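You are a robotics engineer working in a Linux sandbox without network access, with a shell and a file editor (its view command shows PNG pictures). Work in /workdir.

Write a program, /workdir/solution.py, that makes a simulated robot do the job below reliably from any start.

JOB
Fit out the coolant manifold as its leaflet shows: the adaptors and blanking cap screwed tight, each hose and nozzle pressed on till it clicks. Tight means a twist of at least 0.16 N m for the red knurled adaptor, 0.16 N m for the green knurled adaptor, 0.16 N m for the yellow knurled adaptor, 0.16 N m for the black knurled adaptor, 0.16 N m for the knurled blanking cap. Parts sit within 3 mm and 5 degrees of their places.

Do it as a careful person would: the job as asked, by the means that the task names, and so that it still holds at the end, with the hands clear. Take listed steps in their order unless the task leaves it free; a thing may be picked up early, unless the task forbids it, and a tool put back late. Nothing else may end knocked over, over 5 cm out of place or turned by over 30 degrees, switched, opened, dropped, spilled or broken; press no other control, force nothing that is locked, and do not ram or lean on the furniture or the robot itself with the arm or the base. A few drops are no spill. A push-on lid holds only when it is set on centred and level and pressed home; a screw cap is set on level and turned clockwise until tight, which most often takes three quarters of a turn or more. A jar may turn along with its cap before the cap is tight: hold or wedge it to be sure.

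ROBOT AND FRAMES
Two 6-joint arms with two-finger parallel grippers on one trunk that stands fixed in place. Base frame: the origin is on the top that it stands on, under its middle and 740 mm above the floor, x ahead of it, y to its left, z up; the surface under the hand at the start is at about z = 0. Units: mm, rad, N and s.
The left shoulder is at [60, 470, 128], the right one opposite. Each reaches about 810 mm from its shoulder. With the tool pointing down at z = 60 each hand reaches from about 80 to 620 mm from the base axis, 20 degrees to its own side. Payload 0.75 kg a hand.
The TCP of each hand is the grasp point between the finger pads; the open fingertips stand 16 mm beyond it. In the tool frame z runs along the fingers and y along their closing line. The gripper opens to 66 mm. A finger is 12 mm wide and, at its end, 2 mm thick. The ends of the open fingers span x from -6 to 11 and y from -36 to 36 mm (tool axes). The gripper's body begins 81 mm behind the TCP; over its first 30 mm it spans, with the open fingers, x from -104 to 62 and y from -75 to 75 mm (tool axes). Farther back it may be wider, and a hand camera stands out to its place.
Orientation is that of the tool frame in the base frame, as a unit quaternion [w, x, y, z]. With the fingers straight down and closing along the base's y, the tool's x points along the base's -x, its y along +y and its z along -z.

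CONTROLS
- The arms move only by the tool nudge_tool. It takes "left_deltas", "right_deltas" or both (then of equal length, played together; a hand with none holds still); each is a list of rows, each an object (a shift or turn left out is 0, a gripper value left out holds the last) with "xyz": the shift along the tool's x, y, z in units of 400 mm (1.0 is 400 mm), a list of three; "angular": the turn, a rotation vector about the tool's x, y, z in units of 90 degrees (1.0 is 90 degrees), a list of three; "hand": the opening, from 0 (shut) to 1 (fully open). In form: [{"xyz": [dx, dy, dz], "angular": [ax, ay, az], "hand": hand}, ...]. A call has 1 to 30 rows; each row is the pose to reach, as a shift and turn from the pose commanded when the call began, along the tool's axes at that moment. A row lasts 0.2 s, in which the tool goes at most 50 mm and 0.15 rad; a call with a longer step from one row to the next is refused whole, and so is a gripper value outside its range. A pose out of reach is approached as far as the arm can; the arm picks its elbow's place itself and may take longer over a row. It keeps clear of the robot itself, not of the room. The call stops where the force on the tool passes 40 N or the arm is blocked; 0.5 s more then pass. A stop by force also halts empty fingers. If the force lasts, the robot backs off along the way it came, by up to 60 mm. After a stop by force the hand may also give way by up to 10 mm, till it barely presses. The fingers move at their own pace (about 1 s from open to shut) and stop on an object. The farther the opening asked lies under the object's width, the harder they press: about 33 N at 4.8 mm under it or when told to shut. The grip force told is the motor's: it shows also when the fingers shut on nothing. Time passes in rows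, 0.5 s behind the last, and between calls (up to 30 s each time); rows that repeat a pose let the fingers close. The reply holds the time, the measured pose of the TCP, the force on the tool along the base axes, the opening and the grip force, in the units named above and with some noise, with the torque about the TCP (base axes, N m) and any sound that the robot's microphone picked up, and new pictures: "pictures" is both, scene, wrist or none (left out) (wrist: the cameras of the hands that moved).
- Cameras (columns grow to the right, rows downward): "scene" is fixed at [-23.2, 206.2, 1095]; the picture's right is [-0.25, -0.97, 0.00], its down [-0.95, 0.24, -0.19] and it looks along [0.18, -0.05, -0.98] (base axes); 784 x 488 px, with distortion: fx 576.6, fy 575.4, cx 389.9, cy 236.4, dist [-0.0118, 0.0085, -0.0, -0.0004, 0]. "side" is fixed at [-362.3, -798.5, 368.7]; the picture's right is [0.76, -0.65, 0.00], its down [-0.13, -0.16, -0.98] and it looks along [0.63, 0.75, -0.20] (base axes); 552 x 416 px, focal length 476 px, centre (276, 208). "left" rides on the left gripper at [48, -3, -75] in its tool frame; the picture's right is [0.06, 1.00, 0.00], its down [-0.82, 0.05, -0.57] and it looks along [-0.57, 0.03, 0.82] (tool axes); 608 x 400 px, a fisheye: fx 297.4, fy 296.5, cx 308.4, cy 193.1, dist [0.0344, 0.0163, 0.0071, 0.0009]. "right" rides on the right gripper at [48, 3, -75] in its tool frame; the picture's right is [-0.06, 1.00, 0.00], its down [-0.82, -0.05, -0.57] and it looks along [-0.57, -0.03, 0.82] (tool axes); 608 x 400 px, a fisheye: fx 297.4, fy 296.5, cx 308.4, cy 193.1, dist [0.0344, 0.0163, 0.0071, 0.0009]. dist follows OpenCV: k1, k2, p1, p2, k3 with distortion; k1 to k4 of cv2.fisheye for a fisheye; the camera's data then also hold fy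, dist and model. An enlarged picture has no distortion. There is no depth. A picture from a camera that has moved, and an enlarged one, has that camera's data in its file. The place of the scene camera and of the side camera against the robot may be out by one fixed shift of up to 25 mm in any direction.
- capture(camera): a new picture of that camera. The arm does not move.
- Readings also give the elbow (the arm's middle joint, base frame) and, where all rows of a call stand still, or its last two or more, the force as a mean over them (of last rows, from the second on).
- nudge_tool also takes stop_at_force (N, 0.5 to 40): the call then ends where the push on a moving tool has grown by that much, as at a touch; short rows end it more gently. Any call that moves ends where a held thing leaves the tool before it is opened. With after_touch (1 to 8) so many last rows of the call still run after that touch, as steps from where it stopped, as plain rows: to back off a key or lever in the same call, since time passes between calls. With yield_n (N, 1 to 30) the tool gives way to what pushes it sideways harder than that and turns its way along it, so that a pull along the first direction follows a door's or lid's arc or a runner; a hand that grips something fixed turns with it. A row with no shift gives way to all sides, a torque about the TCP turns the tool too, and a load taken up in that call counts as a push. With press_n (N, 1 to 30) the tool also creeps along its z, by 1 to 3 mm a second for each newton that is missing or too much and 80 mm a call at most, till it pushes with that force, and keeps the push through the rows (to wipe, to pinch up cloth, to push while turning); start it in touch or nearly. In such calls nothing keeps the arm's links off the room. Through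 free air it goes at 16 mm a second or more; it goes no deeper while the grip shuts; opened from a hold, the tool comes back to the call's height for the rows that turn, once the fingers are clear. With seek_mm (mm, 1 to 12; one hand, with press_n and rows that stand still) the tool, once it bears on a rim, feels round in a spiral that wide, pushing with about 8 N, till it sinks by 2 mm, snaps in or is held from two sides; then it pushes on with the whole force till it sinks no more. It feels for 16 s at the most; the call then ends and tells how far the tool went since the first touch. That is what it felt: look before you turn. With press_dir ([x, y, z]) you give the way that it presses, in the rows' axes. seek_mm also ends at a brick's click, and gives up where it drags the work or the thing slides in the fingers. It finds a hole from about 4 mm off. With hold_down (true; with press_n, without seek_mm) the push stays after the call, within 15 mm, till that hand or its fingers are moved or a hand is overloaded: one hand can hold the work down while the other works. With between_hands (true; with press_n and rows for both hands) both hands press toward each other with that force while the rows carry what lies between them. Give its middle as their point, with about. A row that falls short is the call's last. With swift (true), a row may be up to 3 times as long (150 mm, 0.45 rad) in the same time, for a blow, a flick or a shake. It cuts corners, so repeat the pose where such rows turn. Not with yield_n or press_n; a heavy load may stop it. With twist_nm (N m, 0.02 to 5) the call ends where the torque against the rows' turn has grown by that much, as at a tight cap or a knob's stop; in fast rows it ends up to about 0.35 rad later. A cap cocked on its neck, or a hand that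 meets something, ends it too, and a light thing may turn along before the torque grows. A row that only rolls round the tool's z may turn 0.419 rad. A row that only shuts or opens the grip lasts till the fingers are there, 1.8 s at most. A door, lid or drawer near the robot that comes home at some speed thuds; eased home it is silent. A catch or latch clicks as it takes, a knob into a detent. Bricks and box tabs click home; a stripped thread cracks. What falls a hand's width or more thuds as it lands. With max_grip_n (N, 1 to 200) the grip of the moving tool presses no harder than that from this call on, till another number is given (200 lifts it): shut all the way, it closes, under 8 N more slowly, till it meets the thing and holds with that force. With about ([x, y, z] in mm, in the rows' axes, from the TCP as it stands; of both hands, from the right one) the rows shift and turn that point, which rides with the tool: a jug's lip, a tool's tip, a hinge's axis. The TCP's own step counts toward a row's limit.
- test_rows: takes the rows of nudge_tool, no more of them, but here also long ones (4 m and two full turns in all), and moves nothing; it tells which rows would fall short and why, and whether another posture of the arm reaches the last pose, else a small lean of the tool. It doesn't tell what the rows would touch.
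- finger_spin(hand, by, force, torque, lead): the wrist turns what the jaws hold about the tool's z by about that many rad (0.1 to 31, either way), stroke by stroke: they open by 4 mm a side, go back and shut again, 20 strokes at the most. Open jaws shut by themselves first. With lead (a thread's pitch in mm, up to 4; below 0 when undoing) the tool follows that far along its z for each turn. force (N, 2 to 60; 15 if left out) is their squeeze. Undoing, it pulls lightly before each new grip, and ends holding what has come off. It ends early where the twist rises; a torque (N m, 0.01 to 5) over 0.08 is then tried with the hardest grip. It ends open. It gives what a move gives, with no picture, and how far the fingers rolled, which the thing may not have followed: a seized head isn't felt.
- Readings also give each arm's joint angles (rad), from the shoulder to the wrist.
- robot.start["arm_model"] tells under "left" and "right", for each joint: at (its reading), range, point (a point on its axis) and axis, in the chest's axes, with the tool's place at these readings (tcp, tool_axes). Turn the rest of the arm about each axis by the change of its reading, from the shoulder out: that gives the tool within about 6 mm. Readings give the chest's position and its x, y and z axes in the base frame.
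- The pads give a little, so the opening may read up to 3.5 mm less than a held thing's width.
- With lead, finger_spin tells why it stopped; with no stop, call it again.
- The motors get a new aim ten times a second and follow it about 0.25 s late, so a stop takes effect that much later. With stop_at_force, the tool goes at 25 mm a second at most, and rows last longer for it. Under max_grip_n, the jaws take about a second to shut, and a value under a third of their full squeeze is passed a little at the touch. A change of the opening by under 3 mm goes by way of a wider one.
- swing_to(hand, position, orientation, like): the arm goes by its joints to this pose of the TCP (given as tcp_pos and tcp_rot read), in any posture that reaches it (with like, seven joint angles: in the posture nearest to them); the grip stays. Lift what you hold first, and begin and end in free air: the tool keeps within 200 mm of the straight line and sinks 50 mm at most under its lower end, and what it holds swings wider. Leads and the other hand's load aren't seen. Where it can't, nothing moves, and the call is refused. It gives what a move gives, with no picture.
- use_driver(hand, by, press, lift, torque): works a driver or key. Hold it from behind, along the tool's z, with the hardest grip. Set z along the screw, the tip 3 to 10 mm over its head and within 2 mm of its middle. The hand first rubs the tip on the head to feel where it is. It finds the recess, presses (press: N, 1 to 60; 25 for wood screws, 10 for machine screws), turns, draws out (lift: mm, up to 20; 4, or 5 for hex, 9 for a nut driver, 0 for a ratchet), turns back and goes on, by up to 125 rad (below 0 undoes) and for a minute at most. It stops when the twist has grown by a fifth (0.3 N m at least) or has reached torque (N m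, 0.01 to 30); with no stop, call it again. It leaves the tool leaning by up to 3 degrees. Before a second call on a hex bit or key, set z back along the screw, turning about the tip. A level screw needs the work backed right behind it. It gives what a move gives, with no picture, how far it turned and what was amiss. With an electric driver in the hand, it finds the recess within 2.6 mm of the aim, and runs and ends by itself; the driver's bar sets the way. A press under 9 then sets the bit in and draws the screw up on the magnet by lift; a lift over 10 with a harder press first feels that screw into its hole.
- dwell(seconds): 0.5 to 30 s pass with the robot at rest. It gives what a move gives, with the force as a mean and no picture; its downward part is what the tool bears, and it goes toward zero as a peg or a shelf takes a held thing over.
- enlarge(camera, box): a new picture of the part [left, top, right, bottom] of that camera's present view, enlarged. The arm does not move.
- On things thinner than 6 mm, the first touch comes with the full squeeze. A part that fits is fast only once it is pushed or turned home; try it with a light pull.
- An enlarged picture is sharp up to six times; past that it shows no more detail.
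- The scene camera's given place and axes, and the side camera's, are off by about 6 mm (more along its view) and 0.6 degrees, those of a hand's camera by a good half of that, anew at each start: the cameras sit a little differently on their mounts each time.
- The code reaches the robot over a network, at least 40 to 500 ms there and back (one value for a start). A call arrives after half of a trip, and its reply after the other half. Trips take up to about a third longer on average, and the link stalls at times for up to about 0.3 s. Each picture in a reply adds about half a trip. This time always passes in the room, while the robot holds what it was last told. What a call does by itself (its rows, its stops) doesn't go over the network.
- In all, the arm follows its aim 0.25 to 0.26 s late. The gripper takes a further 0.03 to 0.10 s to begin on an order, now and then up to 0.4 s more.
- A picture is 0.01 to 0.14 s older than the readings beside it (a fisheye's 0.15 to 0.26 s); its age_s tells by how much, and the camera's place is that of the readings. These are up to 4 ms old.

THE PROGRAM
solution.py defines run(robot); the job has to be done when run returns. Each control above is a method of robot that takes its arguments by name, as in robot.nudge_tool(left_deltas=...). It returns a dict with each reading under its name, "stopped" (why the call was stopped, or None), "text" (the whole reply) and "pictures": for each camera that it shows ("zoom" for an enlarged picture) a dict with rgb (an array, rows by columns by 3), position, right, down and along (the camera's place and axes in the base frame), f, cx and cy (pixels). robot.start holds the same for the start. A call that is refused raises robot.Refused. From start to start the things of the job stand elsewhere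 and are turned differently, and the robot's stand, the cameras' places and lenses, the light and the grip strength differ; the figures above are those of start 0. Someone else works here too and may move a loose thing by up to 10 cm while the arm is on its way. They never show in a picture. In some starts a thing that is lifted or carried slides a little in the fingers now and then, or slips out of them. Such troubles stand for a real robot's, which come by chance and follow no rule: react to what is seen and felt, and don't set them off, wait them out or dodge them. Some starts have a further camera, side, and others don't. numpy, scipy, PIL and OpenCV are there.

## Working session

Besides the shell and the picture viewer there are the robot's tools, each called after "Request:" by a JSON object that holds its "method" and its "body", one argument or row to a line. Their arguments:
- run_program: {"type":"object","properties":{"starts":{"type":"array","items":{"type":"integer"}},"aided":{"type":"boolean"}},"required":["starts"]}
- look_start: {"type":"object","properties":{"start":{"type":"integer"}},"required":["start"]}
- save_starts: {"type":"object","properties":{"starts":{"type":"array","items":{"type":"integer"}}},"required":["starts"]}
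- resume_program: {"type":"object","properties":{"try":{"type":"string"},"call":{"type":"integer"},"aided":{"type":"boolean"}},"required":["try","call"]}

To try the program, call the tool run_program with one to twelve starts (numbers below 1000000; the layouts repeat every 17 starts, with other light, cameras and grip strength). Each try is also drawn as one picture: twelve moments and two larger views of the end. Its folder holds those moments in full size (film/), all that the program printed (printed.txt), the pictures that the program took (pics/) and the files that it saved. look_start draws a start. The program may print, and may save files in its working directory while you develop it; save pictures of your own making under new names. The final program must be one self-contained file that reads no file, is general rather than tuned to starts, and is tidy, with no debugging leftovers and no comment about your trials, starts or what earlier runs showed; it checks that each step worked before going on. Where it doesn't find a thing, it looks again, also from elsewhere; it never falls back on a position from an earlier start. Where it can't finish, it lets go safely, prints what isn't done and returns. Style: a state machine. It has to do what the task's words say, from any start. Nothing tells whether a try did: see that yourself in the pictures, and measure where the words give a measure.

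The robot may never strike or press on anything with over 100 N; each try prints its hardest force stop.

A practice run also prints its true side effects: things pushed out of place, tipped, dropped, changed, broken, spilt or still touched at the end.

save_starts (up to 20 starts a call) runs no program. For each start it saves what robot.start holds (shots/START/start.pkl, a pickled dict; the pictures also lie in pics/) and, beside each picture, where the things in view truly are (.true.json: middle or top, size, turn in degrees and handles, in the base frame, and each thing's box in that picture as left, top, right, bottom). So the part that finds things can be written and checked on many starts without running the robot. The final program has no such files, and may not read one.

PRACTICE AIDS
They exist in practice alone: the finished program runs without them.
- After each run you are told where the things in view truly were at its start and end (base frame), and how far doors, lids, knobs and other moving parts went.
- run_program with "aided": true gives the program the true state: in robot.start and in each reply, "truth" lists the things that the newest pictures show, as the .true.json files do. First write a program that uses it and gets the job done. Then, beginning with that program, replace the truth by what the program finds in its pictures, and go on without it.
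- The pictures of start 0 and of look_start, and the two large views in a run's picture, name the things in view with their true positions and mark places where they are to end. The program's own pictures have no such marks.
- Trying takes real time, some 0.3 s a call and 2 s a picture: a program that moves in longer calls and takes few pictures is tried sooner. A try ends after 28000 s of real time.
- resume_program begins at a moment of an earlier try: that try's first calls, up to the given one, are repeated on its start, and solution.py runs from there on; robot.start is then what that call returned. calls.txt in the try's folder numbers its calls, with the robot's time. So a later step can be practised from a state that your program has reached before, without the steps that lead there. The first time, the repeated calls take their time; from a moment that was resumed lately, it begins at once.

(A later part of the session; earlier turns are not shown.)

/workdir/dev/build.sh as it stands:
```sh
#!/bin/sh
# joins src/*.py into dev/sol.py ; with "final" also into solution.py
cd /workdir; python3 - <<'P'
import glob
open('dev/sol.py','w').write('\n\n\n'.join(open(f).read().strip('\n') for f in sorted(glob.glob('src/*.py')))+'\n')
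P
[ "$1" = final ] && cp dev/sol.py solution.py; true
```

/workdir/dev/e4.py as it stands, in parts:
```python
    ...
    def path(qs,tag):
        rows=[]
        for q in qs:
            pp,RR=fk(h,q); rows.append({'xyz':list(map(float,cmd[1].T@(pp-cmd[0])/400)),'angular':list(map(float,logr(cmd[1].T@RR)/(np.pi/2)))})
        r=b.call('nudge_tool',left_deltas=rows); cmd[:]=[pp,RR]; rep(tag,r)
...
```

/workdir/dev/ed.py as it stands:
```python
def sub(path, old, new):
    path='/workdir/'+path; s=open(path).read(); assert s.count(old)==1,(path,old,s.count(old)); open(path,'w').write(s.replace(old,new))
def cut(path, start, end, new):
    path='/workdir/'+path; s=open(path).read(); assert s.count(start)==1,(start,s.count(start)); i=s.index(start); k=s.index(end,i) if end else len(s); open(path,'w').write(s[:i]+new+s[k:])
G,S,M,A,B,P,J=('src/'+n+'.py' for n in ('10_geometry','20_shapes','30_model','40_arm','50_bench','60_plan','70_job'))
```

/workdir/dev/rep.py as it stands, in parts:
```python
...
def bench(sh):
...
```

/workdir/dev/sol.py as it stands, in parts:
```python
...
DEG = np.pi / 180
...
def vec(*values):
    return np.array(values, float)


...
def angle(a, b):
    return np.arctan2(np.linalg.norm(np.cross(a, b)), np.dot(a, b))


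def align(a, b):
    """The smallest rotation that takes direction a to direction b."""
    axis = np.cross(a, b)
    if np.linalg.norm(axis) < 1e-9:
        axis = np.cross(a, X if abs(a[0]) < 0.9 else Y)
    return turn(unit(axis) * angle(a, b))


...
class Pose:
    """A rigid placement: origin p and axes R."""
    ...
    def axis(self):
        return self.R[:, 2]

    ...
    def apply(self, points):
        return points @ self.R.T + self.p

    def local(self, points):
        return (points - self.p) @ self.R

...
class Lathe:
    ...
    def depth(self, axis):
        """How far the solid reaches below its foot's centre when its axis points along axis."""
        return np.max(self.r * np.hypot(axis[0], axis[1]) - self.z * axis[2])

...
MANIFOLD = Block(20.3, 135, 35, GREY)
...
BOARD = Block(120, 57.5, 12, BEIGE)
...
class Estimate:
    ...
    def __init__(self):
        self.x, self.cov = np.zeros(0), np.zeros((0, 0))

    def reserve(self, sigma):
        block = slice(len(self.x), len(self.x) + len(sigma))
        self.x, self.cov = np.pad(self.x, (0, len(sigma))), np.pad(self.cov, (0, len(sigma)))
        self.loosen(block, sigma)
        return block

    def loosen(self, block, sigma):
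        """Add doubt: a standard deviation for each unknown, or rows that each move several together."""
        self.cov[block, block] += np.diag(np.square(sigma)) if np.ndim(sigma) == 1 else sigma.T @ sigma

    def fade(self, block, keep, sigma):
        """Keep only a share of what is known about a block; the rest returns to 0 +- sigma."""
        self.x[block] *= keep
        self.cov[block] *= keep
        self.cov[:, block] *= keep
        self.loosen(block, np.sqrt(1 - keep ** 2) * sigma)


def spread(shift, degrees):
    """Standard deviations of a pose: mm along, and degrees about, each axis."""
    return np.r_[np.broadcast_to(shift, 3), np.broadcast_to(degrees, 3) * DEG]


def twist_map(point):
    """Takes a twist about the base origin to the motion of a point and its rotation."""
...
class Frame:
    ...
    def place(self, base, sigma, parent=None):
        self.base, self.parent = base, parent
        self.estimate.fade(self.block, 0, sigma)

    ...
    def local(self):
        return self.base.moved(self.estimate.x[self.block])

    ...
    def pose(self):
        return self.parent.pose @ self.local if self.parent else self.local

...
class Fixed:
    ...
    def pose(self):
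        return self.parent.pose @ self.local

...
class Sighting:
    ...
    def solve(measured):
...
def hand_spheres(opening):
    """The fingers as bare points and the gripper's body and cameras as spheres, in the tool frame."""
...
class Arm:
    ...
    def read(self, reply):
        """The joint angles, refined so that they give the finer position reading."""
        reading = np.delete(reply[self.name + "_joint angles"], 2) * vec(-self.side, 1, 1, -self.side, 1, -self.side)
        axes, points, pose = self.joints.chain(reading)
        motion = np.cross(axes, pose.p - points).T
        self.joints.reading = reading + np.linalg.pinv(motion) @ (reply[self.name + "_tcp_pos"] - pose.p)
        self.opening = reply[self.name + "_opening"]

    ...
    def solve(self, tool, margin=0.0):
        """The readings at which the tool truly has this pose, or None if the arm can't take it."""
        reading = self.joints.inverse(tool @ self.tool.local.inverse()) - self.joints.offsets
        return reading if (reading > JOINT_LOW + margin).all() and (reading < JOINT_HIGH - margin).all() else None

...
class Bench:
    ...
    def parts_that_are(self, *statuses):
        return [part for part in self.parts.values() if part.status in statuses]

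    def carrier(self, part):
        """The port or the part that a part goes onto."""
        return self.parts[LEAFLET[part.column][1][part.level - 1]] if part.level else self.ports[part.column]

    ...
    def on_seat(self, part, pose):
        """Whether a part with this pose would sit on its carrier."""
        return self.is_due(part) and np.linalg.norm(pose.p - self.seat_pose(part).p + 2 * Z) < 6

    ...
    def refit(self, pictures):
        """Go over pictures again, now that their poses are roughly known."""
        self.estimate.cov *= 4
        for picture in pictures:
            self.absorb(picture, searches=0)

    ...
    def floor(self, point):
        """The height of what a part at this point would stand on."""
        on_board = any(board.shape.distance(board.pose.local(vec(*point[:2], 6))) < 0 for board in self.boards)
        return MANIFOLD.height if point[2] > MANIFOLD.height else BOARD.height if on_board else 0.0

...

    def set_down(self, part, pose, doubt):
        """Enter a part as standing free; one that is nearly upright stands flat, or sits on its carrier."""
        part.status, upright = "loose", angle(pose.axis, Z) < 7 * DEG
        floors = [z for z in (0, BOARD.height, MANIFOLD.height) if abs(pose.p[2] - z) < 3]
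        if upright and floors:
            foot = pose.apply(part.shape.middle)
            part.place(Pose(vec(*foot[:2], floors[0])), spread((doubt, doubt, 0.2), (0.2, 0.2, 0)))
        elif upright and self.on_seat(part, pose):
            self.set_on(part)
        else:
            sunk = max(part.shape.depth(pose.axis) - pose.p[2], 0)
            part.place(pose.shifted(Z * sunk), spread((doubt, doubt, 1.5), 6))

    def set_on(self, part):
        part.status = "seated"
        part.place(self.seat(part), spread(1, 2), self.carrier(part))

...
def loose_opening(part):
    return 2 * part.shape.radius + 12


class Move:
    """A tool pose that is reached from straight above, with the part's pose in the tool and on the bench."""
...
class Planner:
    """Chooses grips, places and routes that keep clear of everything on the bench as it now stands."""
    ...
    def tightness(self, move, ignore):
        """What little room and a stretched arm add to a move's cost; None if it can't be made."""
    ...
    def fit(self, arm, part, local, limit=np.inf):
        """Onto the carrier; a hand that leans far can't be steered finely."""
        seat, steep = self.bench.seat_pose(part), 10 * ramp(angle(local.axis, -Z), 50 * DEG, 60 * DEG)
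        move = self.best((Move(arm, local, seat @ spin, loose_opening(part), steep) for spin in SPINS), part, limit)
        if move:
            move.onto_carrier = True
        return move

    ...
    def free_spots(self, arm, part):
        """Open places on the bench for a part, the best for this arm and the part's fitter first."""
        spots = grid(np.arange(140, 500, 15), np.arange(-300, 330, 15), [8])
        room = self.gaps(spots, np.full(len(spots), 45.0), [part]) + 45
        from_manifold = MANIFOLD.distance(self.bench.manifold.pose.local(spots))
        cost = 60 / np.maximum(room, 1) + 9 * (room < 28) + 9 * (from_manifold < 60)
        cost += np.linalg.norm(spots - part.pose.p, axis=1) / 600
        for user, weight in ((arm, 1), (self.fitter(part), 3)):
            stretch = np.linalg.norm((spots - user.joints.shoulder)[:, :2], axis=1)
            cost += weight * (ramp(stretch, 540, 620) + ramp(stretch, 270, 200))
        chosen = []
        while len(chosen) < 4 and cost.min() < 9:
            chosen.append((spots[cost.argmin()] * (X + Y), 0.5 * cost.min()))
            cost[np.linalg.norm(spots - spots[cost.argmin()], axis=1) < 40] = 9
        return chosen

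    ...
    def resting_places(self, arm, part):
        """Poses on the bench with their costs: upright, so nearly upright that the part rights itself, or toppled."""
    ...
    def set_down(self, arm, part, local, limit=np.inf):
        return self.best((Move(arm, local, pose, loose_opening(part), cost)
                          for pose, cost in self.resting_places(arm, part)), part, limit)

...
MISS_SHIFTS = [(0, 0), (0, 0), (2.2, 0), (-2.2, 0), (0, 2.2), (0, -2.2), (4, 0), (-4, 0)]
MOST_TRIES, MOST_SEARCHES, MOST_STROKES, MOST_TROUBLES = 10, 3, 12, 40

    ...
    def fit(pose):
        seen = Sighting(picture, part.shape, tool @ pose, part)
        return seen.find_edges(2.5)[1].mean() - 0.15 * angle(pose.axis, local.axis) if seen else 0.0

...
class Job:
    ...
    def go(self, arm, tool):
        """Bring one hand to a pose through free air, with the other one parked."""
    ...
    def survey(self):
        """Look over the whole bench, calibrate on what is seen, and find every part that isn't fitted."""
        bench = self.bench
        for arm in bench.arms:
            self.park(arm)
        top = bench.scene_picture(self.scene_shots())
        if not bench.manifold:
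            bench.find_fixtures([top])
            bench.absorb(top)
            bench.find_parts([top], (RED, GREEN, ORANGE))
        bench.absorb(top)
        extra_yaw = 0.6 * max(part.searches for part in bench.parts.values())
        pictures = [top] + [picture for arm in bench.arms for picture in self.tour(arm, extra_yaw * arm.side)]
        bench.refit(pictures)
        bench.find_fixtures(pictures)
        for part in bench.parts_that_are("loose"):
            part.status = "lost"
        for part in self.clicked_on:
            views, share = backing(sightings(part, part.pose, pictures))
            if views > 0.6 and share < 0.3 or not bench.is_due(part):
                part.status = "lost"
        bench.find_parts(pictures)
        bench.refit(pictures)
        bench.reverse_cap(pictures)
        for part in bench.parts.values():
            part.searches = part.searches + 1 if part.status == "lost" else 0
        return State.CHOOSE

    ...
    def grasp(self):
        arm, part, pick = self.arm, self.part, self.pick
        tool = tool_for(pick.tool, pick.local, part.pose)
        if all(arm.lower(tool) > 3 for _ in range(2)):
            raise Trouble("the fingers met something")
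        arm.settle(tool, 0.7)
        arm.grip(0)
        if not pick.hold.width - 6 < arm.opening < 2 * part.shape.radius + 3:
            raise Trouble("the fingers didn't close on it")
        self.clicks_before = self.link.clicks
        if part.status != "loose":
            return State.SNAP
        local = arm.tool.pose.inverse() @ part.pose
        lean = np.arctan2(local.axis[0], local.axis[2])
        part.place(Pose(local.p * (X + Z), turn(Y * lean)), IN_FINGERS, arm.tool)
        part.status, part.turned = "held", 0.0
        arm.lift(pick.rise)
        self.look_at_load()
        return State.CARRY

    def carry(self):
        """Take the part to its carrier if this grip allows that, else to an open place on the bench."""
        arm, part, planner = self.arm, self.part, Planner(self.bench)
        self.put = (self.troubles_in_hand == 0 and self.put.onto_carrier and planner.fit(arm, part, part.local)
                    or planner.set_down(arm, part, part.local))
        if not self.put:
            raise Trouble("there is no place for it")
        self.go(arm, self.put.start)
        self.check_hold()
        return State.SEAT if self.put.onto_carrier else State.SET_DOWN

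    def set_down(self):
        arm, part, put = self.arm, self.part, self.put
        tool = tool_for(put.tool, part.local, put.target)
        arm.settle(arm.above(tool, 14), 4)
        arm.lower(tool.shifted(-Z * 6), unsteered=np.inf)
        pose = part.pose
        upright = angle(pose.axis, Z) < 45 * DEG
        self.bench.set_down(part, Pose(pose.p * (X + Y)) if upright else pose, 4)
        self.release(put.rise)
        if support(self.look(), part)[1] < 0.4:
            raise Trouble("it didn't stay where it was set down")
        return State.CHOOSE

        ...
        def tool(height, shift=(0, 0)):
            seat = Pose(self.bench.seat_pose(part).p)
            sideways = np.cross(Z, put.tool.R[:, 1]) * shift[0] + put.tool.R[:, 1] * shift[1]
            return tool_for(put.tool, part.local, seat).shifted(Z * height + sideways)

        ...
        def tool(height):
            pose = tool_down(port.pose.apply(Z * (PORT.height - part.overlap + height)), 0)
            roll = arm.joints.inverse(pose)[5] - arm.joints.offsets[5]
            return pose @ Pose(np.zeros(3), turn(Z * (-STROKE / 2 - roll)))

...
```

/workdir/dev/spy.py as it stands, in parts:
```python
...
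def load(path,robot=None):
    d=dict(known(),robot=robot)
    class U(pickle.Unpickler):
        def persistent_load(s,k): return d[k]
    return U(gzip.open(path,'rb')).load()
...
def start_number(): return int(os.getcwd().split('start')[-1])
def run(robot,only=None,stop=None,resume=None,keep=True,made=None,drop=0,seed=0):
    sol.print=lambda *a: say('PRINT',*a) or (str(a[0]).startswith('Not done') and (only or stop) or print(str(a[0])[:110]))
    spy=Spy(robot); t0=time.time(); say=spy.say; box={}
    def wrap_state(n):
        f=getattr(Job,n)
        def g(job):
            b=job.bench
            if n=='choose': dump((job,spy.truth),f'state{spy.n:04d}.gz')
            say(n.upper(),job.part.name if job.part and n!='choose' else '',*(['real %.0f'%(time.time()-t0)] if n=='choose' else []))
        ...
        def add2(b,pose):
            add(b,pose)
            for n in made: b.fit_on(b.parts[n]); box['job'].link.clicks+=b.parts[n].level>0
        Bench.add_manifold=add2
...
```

```bash
cd /workdir
python3 - <<'E'
import sys; sys.path.insert(0,'dev')
from ed import *
sub(M,'''        self.x, self.cov = np.zeros(0), np.zeros((0, 0))
''','''        self.x, self.cov, self.prior = np.zeros(0), np.zeros((0, 0)), np.zeros(0)
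''')
sub(M,'''np.pad(self.cov, (0, len(sigma)))
        self.loosen(block, sigma)
''','''np.pad(self.cov, (0, len(sigma)))
        self.prior = np.r_[self.prior, sigma]
        self.loosen(block, sigma)
''')
sub(M,'''        self.loosen(block, np.sqrt(1 - keep ** 2) * sigma)
''','''        self.loosen(block, np.sqrt(1 - keep ** 2) * sigma)
        self.prior[block] = sigma

    def forget(self):
        """Keep a quarter of what pictures have told, and all that was known without them."""
        gain = self.cov @ np.linalg.inv(self.cov + np.diag(self.prior ** 2 / 3 + 1e-12))
        self.x -= gain @ self.x
        self.cov = 4 * (self.cov - gain @ self.cov)
''')
sub(B,'''        self.estimate.cov *= 4
''','''        self.estimate.forget()
''')
cut(B,'''    def set_down(self, part, pose, doubt):''','''        else:
            sunk''','''    def set_down(self, part, pose, doubt):
        """Enter a part as standing free; one that is nearly on end stands flat, or sits on its carrier."""
        shape, middle = part.shape, pose.apply(part.shape.middle)
        part.status, on_end = "loose", abs(pose.axis[2]) > np.cos(7 * DEG)
        levels = [z for z in vec(0, BOARD.height, MANIFOLD.height) + shape.height / 2 if abs(middle[2] - z) < 3]
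        if on_end and levels:
            flat = Pose(vec(*middle[:2], levels[0]), align(Z, Z * np.sign(pose.axis[2]))) @ Pose(-shape.middle)
            part.place(flat, spread((doubt, doubt, 0.2), (0.2, 0.2, 0)))
        elif on_end and self.on_seat(part, pose):
            self.set_on(part)
''')
sub(B,'''            sunk = max(part.shape.depth(pose.axis)''','''            sunk = max(shape.depth(pose.axis)''')
sub(J,'''        for part in bench.parts.values():
            part.searches = part.searches + 1 if part.status == "lost" else 0
''','''        for part in bench.parts_that_are("lost"):
            part.searches += 1
''')
sub(J,'''        extra_yaw = 0.6 * max(part.searches for part in bench.parts.values())
''','''        extra_yaw = 0.6 * max((part.searches % 3 for part in bench.parts_that_are("lost")), default=0)
''')
sub(J,'''        part.status, part.turned = "held", 0.0
''','''        part.status, part.turned, part.searches = "held", 0.0, 0
''')
sub(J,"MOST_TRIES, MOST_SEARCHES, MOST_STROKES, MOST_TROUBLES = 10, 3, 12, 40","MOST_TRIES, MOST_SEARCHES, MOST_STROKES, MOST_TROUBLES = 10, 4, 12, 40")
sub('dev/spy.py',"made=None,drop=0,seed=0):","made=None,drop=0,seed=0,made_shift=0):")
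sub('dev/spy.py',"            add(b,pose)\n","            add(b,pose@Pose(Y*54*made_shift))\n")
E
dev/build.sh; cat > solution.py <<'E'
import sys; sys.path.insert(0,'/workdir/dev'); import spy, sol
def run(robot):
    spy.run(robot, only=['blanking cap'], made=['red adaptor','green adaptor'], made_shift=2, stop=lambda job,n: job.troubles>=4)
E
cat dev/offall.sh; python3 dev/off.py 17 18
```

```text
cd /workdir; dev/build.sh; export OMP_NUM_THREADS=1 OPENBLAS_NUM_THREADS=1; (python3 dev/off.py 17 18 19 20 21 22 23 24 25 > /tmp/a.txt 2>&1 &  python3 dev/off.py 26 27 28 29 30 31 32 33 > /tmp/b.txt 2>&1; wait); cat /tmp/a.txt /tmp/b.txt
17 fx48 49s scale 1.006 yaw -0.1 mad [0.1 0.1 0.3] 
18 fx48 79s scale 1.005 yaw 0.6 mad [0.1 0.2 0.4] 
```

Request:
{"method": "resume_program", "body": {
  "try": "034_start60",
  "call": 232,
  "aided": true
}}

```text
start 60: the program ran to its end; ended at 544 s after 84 calls; force stops 0; side effects: none; picture: runs/037_start60/film.png
truly, at the start (base frame, mm): red knurled adaptor middle [334.0, 281.0, 28.0], turned 96.0 degrees; longest hose middle [369.0, -143.0, 60.0], turned -90.0 degrees; cone nozzle middle [247.0, -164.0, 30.0], turned -32.0 degrees; green knurled adaptor middle [442.0, 194.0, 16.0], turned 5.0 degrees; medium hose middle [431.0, -187.0, 10.0], turned 92.0 degrees; needle nozzle middle [370.0, 84.0, 25.0], turned -39.0 degrees; yellow knurled adaptor middle [129.0, 239.0, 16.0], turned 63.0 degrees; short hose middle [292.0, -261.0, 22.0], turned -141.0 degrees; flare nozzle middle [143.0, -156.0, 18.0], turned 153.0 degrees; black knurled adaptor middle [348.0, 4.0, 16.0], turned -67.0 degrees; long hose middle [231.0, -70.0, 39.0], turned -118.0 degrees; stub nozzle middle [98.0,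 -214.0, 11.0], turned 69.0 degrees; knurled blanking cap middle [226.0, 51.0, 9.0], turned -108.0 degrees; hose board middle [279.0, -173.0, 10.0], turned -90.0 degrees; fittings board middle [325.0, 315.0, 9.0], turned -95.0 degrees; coolant header leaflet middle [576.0, 34.0, 133.0], turned -90.0 degrees
truly, at the end (base frame, mm): red knurled adaptor middle [285.0, 178.0, 58.0], turned 87.0 degrees; longest hose middle [369.0, -143.0, 60.0], turned -90.0 degrees; cone nozzle middle [247.0, -164.0, 30.0], turned -32.0 degrees; green knurled adaptor middle [285.0, 124.0, 58.0], turned 0.0 degrees; medium hose middle [431.0, -187.0, 10.0], turned 92.0 degrees; needle nozzle middle [370.0, 84.0, 25.0], turned -39.0 degrees; yellow knurled adaptor middle [129.0, 239.0, 16.0], turned 63.0 degrees; short hose middle [292.0, -261.0, 22.0], turned -141.0 degrees; flare nozzle middle [143.0, -156.0, 18.0], turned 153.0 degrees; black knurled adaptor middle [348.0, 4.0, 16.0], turned -67.0 degrees; long hose middle [231.0, -70.0, 39.0], turned -118.0 degrees; stub nozzle middle [98.0, -214.0, 11.0], turned 69.0 degrees; knurled blanking cap middle [196.0, -34.0, 9.0], turned 6.0 degrees; hose board middle [279.0, -173.0, 10.0], turned -90.0 degrees; fittings board middle [325.0, 315.0, 9.0], turned -95.0 degrees; address label middle [188.0, 700.0, 75.0], turned -90.0 degrees
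carry, blanking cap: there is no place for it
carry, blanking cap: there is no place for it
carry, blanking cap: there is no place for it
carry, blanking cap: there is no place for it
calls 84 t 543.7 real 239 fitted 2 clicks 0 pops 0 MB 225
```

```bash
cd /workdir; cut -c1-260 runs/037_start60/log.txt; ls runs/037_start60/*.jpg runs/037_start60/*.gz
```

```text
[3 389] SURVEY 
[46 466]  found [('medium hose', 'loose', 0.87, 91), ('blanking cap', 'loose', 0.77, 180), ('stub nozzle', 'loose', 0.88, 115)]
[46 466] CHOOSE  real 158
[46 466]  plan blanking cap right at [211.4   8.7  18. ] tilt 180 lean 135 h 10 open 46.0 cost 1.9 10.7 ('bench', array([162.8,  40.5,  13. ]), 90)
[46 466] APPROACH blanking cap
[50 508]   look v1.00 s0.76 err[-0.2  0.6 -0.5] tilt 180.0/180 z9 
[51 510]   settle1.5 n1 [ 0.9 -2.1 28.5] -> [ 0.3  0.  -1.6] ax0.4
[52 510]   look v1.00 s0.84 err[-0.4  0.9 -0.8] tilt 179.9/180 z9 
[52 510] GRASP blanking cap
[60 517]   lower n8 [-1.1  1.8  1.3] ax0.8 [17.2 11.7  6.8  3.7  2.3  1.3  1.3  1.2  1.2]
[62 519]   settle0.7 n2 [-1.1  1.8  1.3] -> [0.2 0.1 1.4] ax0.7
[65 522]   look v0.80 s0.88 inhand [ 7.4 -0.   4.3] d[ 0.1 -0.   0.5] ax[-42.1  -0.1] err[ 0.4 -0.1 -1.7] tilt 177.2/179 z50 
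[65 522]  opening 25.0
[65 522] CARRY blanking cap
[65 522] TROUBLE there is no place for it
[65 522] PRINT carry, blanking cap: there is no place for it
[65 522] RECOVER blanking cap
[66 524] CARRY blanking cap
[66 524] TROUBLE there is no place for it
[66 524] PRINT carry, blanking cap: there is no place for it
[66 524] RECOVER blanking cap
[67 526] CARRY blanking cap
[67 526] TROUBLE there is no place for it
[67 526] PRINT carry, blanking cap: there is no place for it
[67 526] RECOVER blanking cap
[68 528] CARRY blanking cap
[68 528] TROUBLE there is no place for it
[68 528] PRINT carry, blanking cap: there is no place for it
[68 528] RECOVER blanking cap
[82 540]   lower n14 [ 0.5 -0.1 44. ] ax4.3 [100.3 100.8  97.7  93.6  87.1  82.4  79.2  73.4  68.1  61.8  57.1  54.1  48.7  44.6  44.1]
[84 544] PRINT Not done: the longest hose is loose, not fitted.
[84 544] PRINT Not done: the cone nozzle is loose, not fitted.
[84 544] PRINT Not done: the medium hose is loose, not fitted.
[84 544] PRINT Not done: the needle nozzle is loose, not fitted.
[84 544] PRINT Not done: the blanking cap is lost, not fitted.
[84 544] PRINT Not done: the yellow adaptor is loose, not fitted.
[84 544] PRINT Not done: the short hose is loose, not fitted.
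[84 544] PRINT Not done: the flare nozzle is loose, not fitted.
[84 544] PRINT Not done: the black adaptor is loose, not fitted.
[84 544] PRINT Not done: the long hose is loose, not fitted.
[84 544] PRINT Not done: the stub nozzle is loose, not fitted.
runs/037_start60/k0050.jpg
runs/037_start60/k0052.jpg
runs/037_start60/k0065.jpg
runs/037_start60/look0050.gz
runs/037_start60/look0052.gz
runs/037_start60/look0065.gz
runs/037_start60/state0046.gz
```

```bash
cd /workdir; cat > dev/t2.py <<'E'
import sys; sys.path.insert(0,'/workdir/dev')
import spy
from sol import *
job,truth,lab,pv=spy.load('/workdir/runs/037_start60/look0065.gz')
b=job.bench; part=job.part; arm=job.arm
print(part.local.p,part.local.axis,angle(part.pose.axis,Z)/DEG)
P=Planner(b)
pl=P.resting_places(arm,part)
import collections
print(collections.Counter((round(angle(p.axis,Z)/DEG)) for p,c in pl))
for p,c in pl:
    m=Move(arm,part.local,p,loose_opening(part),c)
    if m.slant<80*DEG:
        cen,r=hand_spheres(m.opening); cen=m.tool.apply(cen); r=r+4*(r>0)
        print(round(angle(p.axis,Z)/DEG),p.p,'c%.1f'%c,'sl%.0f'%(m.slant/DEG),'head%.1f'%(cen[:,2]-r).min(),arm.solve(m.tool,.12) is not None,P.tightness(m,[part]))
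E
python3 dev/t2.py | head -80
```

```text
[7.4 0.  3.9] [-0.7  0.   0.7] 178.34360865411912
Counter({12: 96, 24: 96, 0: 48, 90: 18, 180: 16})
90 [180.5  -7.8  13. ] c9.2 sl44 head4.2 False None
90 [192.8  -4.5  13. ] c7.8 sl44 head4.2 True None
180 [185.  -0.  18.] c26.4 sl46 head3.2 True None
180 [185.  -0.  18.] c26.4 sl46 head3.2 True None
180 [185.   0.  18.] c26.4 sl46 head3.2 True None
180 [185.   0.  18.] c26.4 sl46 head3.2 True None
90 [180.5  37.2  13. ] c9.2 sl44 head4.2 False None
180 [185.  45.  18.] c26.3 sl46 head3.2 False None
180 [185.  45.  18.] c26.3 sl46 head3.2 False None
90 [192.8  40.5  13. ] c7.8 sl44 head4.2 True None
180 [185.  45.  18.] c26.2 sl46 head3.2 False None
180 [185.  45.  18.] c26.2 sl46 head3.2 True None
90 [189.5  52.8  13. ] c7.8 sl44 head4.2 False None
180 [185.  45.  18.] c26.3 sl46 head3.2 False None
180 [185.  45.  18.] c26.3 sl46 head3.2 False None
180 [185.  45.  18.] c26.2 sl46 head3.2 True None
180 [185.  45.  18.] c26.2 sl46 head3.2 False None
90 [147.2 -34.5  13. ] c10.3 sl44 head4.2 True None
90 [150.5 -37.8  13. ] c7.8 sl44 head4.2 False None
90 [132.2  10.5  13. ] c7.9 sl44 head4.2 True None
90 [135.5   7.2  13. ] c7.8 sl44 head4.2 False None
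180 [140.  15.  18.] c26.2 sl46 head3.2 False None
180 [140.  15.  18.] c26.2 sl46 head3.2 False None
180 [140.  15.  18.] c26.2 sl46 head3.2 False None
180 [140.  15.  18.] c26.2 sl46 head3.2 False None
```

```bash
cd /workdir; python3 - <<'E'
import sys; sys.path.insert(0,'dev')
from ed import *
cut(J,'''        """Take the part to its carrier if this grip''','''        self.go(arm, self.put.start)''','''        """Take the part to its carrier if this grip allows that, else to an open place or back where it was."""
        arm, part, planner = self.arm, self.part, Planner(self.bench)
        self.put = (self.troubles_in_hand == 0 and self.put.onto_carrier and planner.fit(arm, part, part.local)
                    or planner.set_down(arm, part, part.local) or (self.pick if self.put.onto_carrier else self.put))
''')
sub(J,'''        pose = part.pose
        upright = angle(pose.axis, Z) < 45 * DEG
        self.bench.set_down(part, Pose(pose.p * (X + Y)) if upright else pose, 4)
''','''        foot = part.pose.p * (X + Y)
        upright = Pose(foot + Z * self.bench.floor(foot))
        self.bench.set_down(part, upright if angle(part.pose.axis, Z) < 45 * DEG else part.pose, 4)
''')
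sub(P,"while len(chosen) < 4 and","while len(chosen) < 6 and")
E
dev/build.sh; python3 dev/t2.py | grep -v None
```

```text
[7.4 0.  3.9] [-0.7  0.   0.7] 178.34360865411912
Counter({12: 144, 24: 144, 0: 72, 180: 40, 90: 36})
90 [147.8  55.5  13. ] c8.8 sl44 head4.2 True 0.07540212131773158
```

Request:
{"method": "resume_program", "body": {
  "try": "034_start60",
  "call": 232,
  "aided": true
}}

```text
start 60: the program ran to its end; ended at 671 s after 162 calls; force stops 0; side effects: none; picture: runs/038_start60/film.png
truly, at the start (base frame, mm): red knurled adaptor middle [334.0, 281.0, 28.0], turned 96.0 degrees; longest hose middle [369.0, -143.0, 60.0], turned -90.0 degrees; cone nozzle middle [247.0, -164.0, 30.0], turned -32.0 degrees; green knurled adaptor middle [442.0, 194.0, 16.0], turned 5.0 degrees; medium hose middle [431.0, -187.0, 10.0], turned 92.0 degrees; needle nozzle middle [370.0, 84.0, 25.0], turned -39.0 degrees; yellow knurled adaptor middle [129.0, 239.0, 16.0], turned 63.0 degrees; short hose middle [292.0, -261.0, 22.0], turned -141.0 degrees; flare nozzle middle [143.0, -156.0, 18.0], turned 153.0 degrees; black knurled adaptor middle [348.0, 4.0, 16.0], turned -67.0 degrees; long hose middle [231.0, -70.0, 39.0], turned -118.0 degrees; stub nozzle middle [98.0, -214.0, 11.0], turned 69.0 degrees; knurled blanking cap middle [226.0, 51.0, 9.0], turned -108.0 degrees; hose board middle [279.0, -173.0, 10.0], turned -90.0 degrees; fittings board middle [325.0, 315.0, 9.0], turned -95.0 degrees; coolant header leaflet middle [576.0, 34.0, 133.0], turned -90.0 degrees
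truly, at the end (base frame, mm): red knurled adaptor middle [285.0, 178.0, 58.0], turned 87.0 degrees; longest hose middle [369.0, -143.0, 60.0], turned -90.0 degrees; cone nozzle middle [247.0, -164.0, 30.0], turned -32.0 degrees; green knurled adaptor middle [285.0, 124.0, 58.0], turned 0.0 degrees; medium hose middle [431.0, -187.0, 10.0], turned 92.0 degrees; needle nozzle middle [370.0, 84.0, 25.0], turned -39.0 degrees; yellow knurled adaptor middle [129.0, 239.0, 16.0], turned 63.0 degrees; short hose middle [292.0, -261.0, 22.0], turned -141.0 degrees; flare nozzle middle [143.0, -156.0, 18.0], turned 153.0 degrees; black knurled adaptor middle [348.0, 4.0, 16.0], turned -67.0 degrees; long hose middle [231.0, -70.0, 39.0], turned -118.0 degrees; stub nozzle middle [98.0, -214.0, 11.0], turned 69.0 degrees; knurled blanking cap middle [285.0, 70.0, 51.0], turned 76.0 degrees; brass bush middle [325.0, -415.0, 26.0], turned -90.0 degrees; blue spacer middle [240.0, -415.0, 20.0], turned -90.0 degrees; wheel arbor middle [405.0, -335.0, 104.0], turned -90.0 degrees
calls 162 t 670.9 real 405 fitted 3 clicks 0 pops 0 MB 216
```

```bash
cd /workdir; cut -c1-230 runs/038_start60/log.txt; sh dev/offall.sh
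```

```text
[3 389] SURVEY 
[46 465]  found [('medium hose', 'loose', 0.86, 91), ('blanking cap', 'loose', 0.77, 180), ('stub nozzle', 'loose', 0.89, 116)]
[46 465] CHOOSE  real 152
[46 465]  plan blanking cap left at [211.1   8.6  18. ] tilt 180 lean 135 h 10 open 46.0 cost 1.9 8.4 ('bench', array([147.8,  70.5,  13. ]), 90)
[46 465] APPROACH blanking cap
[52 510]   settle1.5 n2 [ 6.1 -1.3  1. ] -> [-0.6 -0.5 -0.5] ax0.5
[53 510]   look v1.00 s0.85 err[-0.8  0.6 -0.4] tilt 179.9/180 z9 
[54 512]   settle1.5 n1 [-2.4  1.  31.5] -> [0.5 0.7 1.4] ax0.1
[55 512]   look v1.00 s0.82 err[-0.7  0.2 -0.8] tilt 179.8/180 z9 
[55 512] GRASP blanking cap
[63 519]   lower n8 [-0.3 -0.4  1.2] ax0.7 [18.6 12.4 10.3  7.8  5.4  2.6  1.2  1.1  1. ]
[66 523]   look v0.81 s0.90 inhand [7.4 0.1 4. ] d[0.4 0.1 0.3] ax[-41.4  -0.1] err[-1.3 -0.5 -1.4] tilt 178.1/179 z52 
[66 523]  opening 25.0
[66 523] CARRY blanking cap
[69 530]   look v0.80 s0.81 inhand [7.8 0.1 3.5] d[ 0.5 -0.  -0.5] ax[-41.6   0.2] err[-1.6 -0.   0.7] tilt 90.7/91 z61 
[69 530] SET_DOWN blanking cap
[70 532]   settle4 n1 [ 0.8 -2.3 34.5] -> [ 2.  -1.5 -0.7] ax0.7
[78 539]   lower n8 [ 1.9 -0.7  6.2] ax0.6 [19.4 13.6 10.6  6.7  6.4  6.4  6.3  6.2  6.2]
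[81 542]   look v1.00 s0.73 err[-0.3 -1.1  0.7] tilt 90.7/90 z13 
[81 542] CHOOSE  real 241
[81 542]  plan blanking cap left at [149.9  69.2  13.6] tilt 91 lean -45 h 10 open 46.0 cost 1.8 1.5 fit
[81 542] APPROACH blanking cap
[86 558]   look v0.58 s0.56 err[-1.   0.2  0.1] tilt 90.3/90 z13 
[88 562]   settle1.5 n2 [-0.5 -1.4 36.3] -> [-0.7 -0.8 -0.3] ax0.0
[89 562]   look v1.00 s0.74 err[ 0.7 -0.2 -0.3] tilt 90.8/90 z13 
[89 562] GRASP blanking cap
[96 568]   lower n7 [-0.4 -1.1 -0.4] ax0.3 [18.2 13.   9.2  7.6  6.   2.7  1.2 -0.6]
[99 571]   settle0.7 n3 [-0.4 -1.1 -0.4] -> [ 0.6  0.2 -2.3] ax0.8
[102 574]   look v0.83 s0.87 inhand [-7.8  0.3 15.2] d[-0.6  0.3 -0.5] ax[40.  -0.5] err[-0.6  0.3 -0.8] tilt 89.6/88 z60 
[102 574]  opening 25.0
[102 574] CARRY blanking cap
[105 581]   look v0.87 s0.97 inhand [-8.3  0.3 15.6] d[-0.4  0.1  0.5] ax[39.3 -0.7] err[ 0.2  1.  -0.1] tilt 0.7/2 z102 
[105 581] SEAT blanking cap
[106 583]   settle3 n1 [ 3.5  0.9 -2.1] -> [ 2.1  0.2 -2.2] ax1.6
[107 584]   settle2 n1 [ 2.4 -0.1 26.1] -> [-0.4  0.1 -3.1] ax0.7
[108 584]   look v0.91 s0.82 inhand [-7.9  0.3 15. ] d[ 0.4 -0.  -0.6] ax[39.2 -0.8] err[0.8 0.3 1.1] tilt 0.1/1 z72 
[109 586]   settle0.6 n1 [-0.8  1.1 -0.7] -> [ 0.2  0.1 -0.7] ax0.3
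[120 595]   lower n11 [ 1.3 -0.1  4.7] ax0.7 [21.1 19.5 16.6 11.8 10.2  9.4  5.6  4.7  4.7  4.7  4.7  4.7]
[122 598] VERIFY blanking cap
[123 598]   look v1.00 s0.76 err[-0.1  0.  -0.1] tilt 2.7/0 z55 yaw76 
[123 598] SCREW blanking cap
[126 606]   settle1.5 n1 [-0.3 -2.2  4.7] -> [-0.1 -0.8  4.5] ax0.4
[127 606]   look v1.00 s0.73 err[-0.2 -0.4 -0.7] tilt 2.3/0 z55 yaw76 
[129 609]   settle0.9 n2 [-0.7 -0.7 53.9] -> [ 0.6 -0.6  2.1] ax0.5
[141 633]   settle0.9 n3 [-0.4  1.5  0.5] -> [ 0.2 -0.3  0.8] ax0.6
[152 653]   settle0.9 n3 [-0.6  0.7  1.8] -> [ 0.8 -0.4  1.8] ax0.6
[157 660]   tighten from 18.2 0.07 0.28 0.34 0.35 =0.34 moved [ 0.3  0.1 -0.1]
[159 663]  turned 18.8
[159 663] VERIFY blanking cap
[160 663]   look v1.00 s0.64 err[-0.4 -0.3  1.6] tilt 0.5/0 z51 yaw76 
[160 663] CHOOSE  real 399
[160 663] FINISH 
[162 671] PRINT Not done: the longest hose is loose, not fitted.
[162 671] PRINT Not done: the cone nozzle is loose, not fitted.
[162 671] PRINT Not done: the medium hose is loose, not fitted.
[162 671] PRINT Not done: the needle nozzle is loose, not fitted.
[162 671] PRINT Not done: the yellow adaptor is loose, not fitted.
[162 671] PRINT Not done: the short hose is loose, not fitted.
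[162 671] PRINT Not done: the flare nozzle is loose, not fitted.
[162 671] PRINT Not done: the black adaptor is loose, not fitted.
[162 671] PRINT Not done: the long hose is loose, not fitted.
[162 671] PRINT Not done: the stub nozzle is loose, not fitted.
17 fx48 35s scale 1.006 yaw -0.1 mad [0.1 0.1 0.3] 
18 fx48 68s scale 1.005 yaw 0.6 mad [0.1 0.2 0.4] 
19 fx48 54s scale 1.007 yaw 0.5 mad [0.1 0.1 0.2] 
20 fx48 32s scale 1.005 yaw -0.4 mad [0.1 0.1 0.4] 
21 fx48 37s scale 1.007 yaw 0.4 mad [0.2 0.1 0.2] 
22 fx48 35s scale 1.005 yaw -0.0 mad [0.1 0.1 0.3] 
23 fx48 48s scale 1.005 yaw 0.2 mad [0.2 0.1 0.2] 
24 fx48 43s scale 1.003 yaw 0.6 mad [0.1 0.1 0.2] 
25 fx48 48s scale 1.005 yaw 0.3 mad [0.1 0.3 0.4] 
26 fx48 49s scale 1.005 yaw 0.2 mad [0.1 0.1 0.4] 
27 fx48 42s scale 1.006 yaw 0.4 mad [0.1 0.2 0.3] 
28 fx48 44s scale 1.004 yaw 0.4 mad [0.1 0.1 0.3] 
29 fx48 41s scale 1.005 yaw 0.0 mad [0.1 0.1 0.3] 
30 fx48 49s scale 1.005 yaw -0.8 mad [0.1 0.2 0.4] 
31 fx48 36s scale 1.006 yaw 0.4 mad [0.1 0.2 0.4] 
32 fx48 45s scale 1.005 yaw -0.2 mad [0.1 0.1 0.4] 
33 fx48 39s scale 1.007 yaw 0.3 mad [0.2 0.2 0.3] 
```

```bash
cd /workdir; dev/build.sh final; cp solution.py dev/final_039.py; python3 -m pyflakes solution.py 2>/dev/null; python3 -c "import ast;ast.parse(open('solution.py').read())"; awk 'length>121' solution.py; free -m
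```

```text
               total        used        free      shared  buff/cache   available
Mem:            3984         376        3366          13         493        3608
Swap:              0           0           0
```

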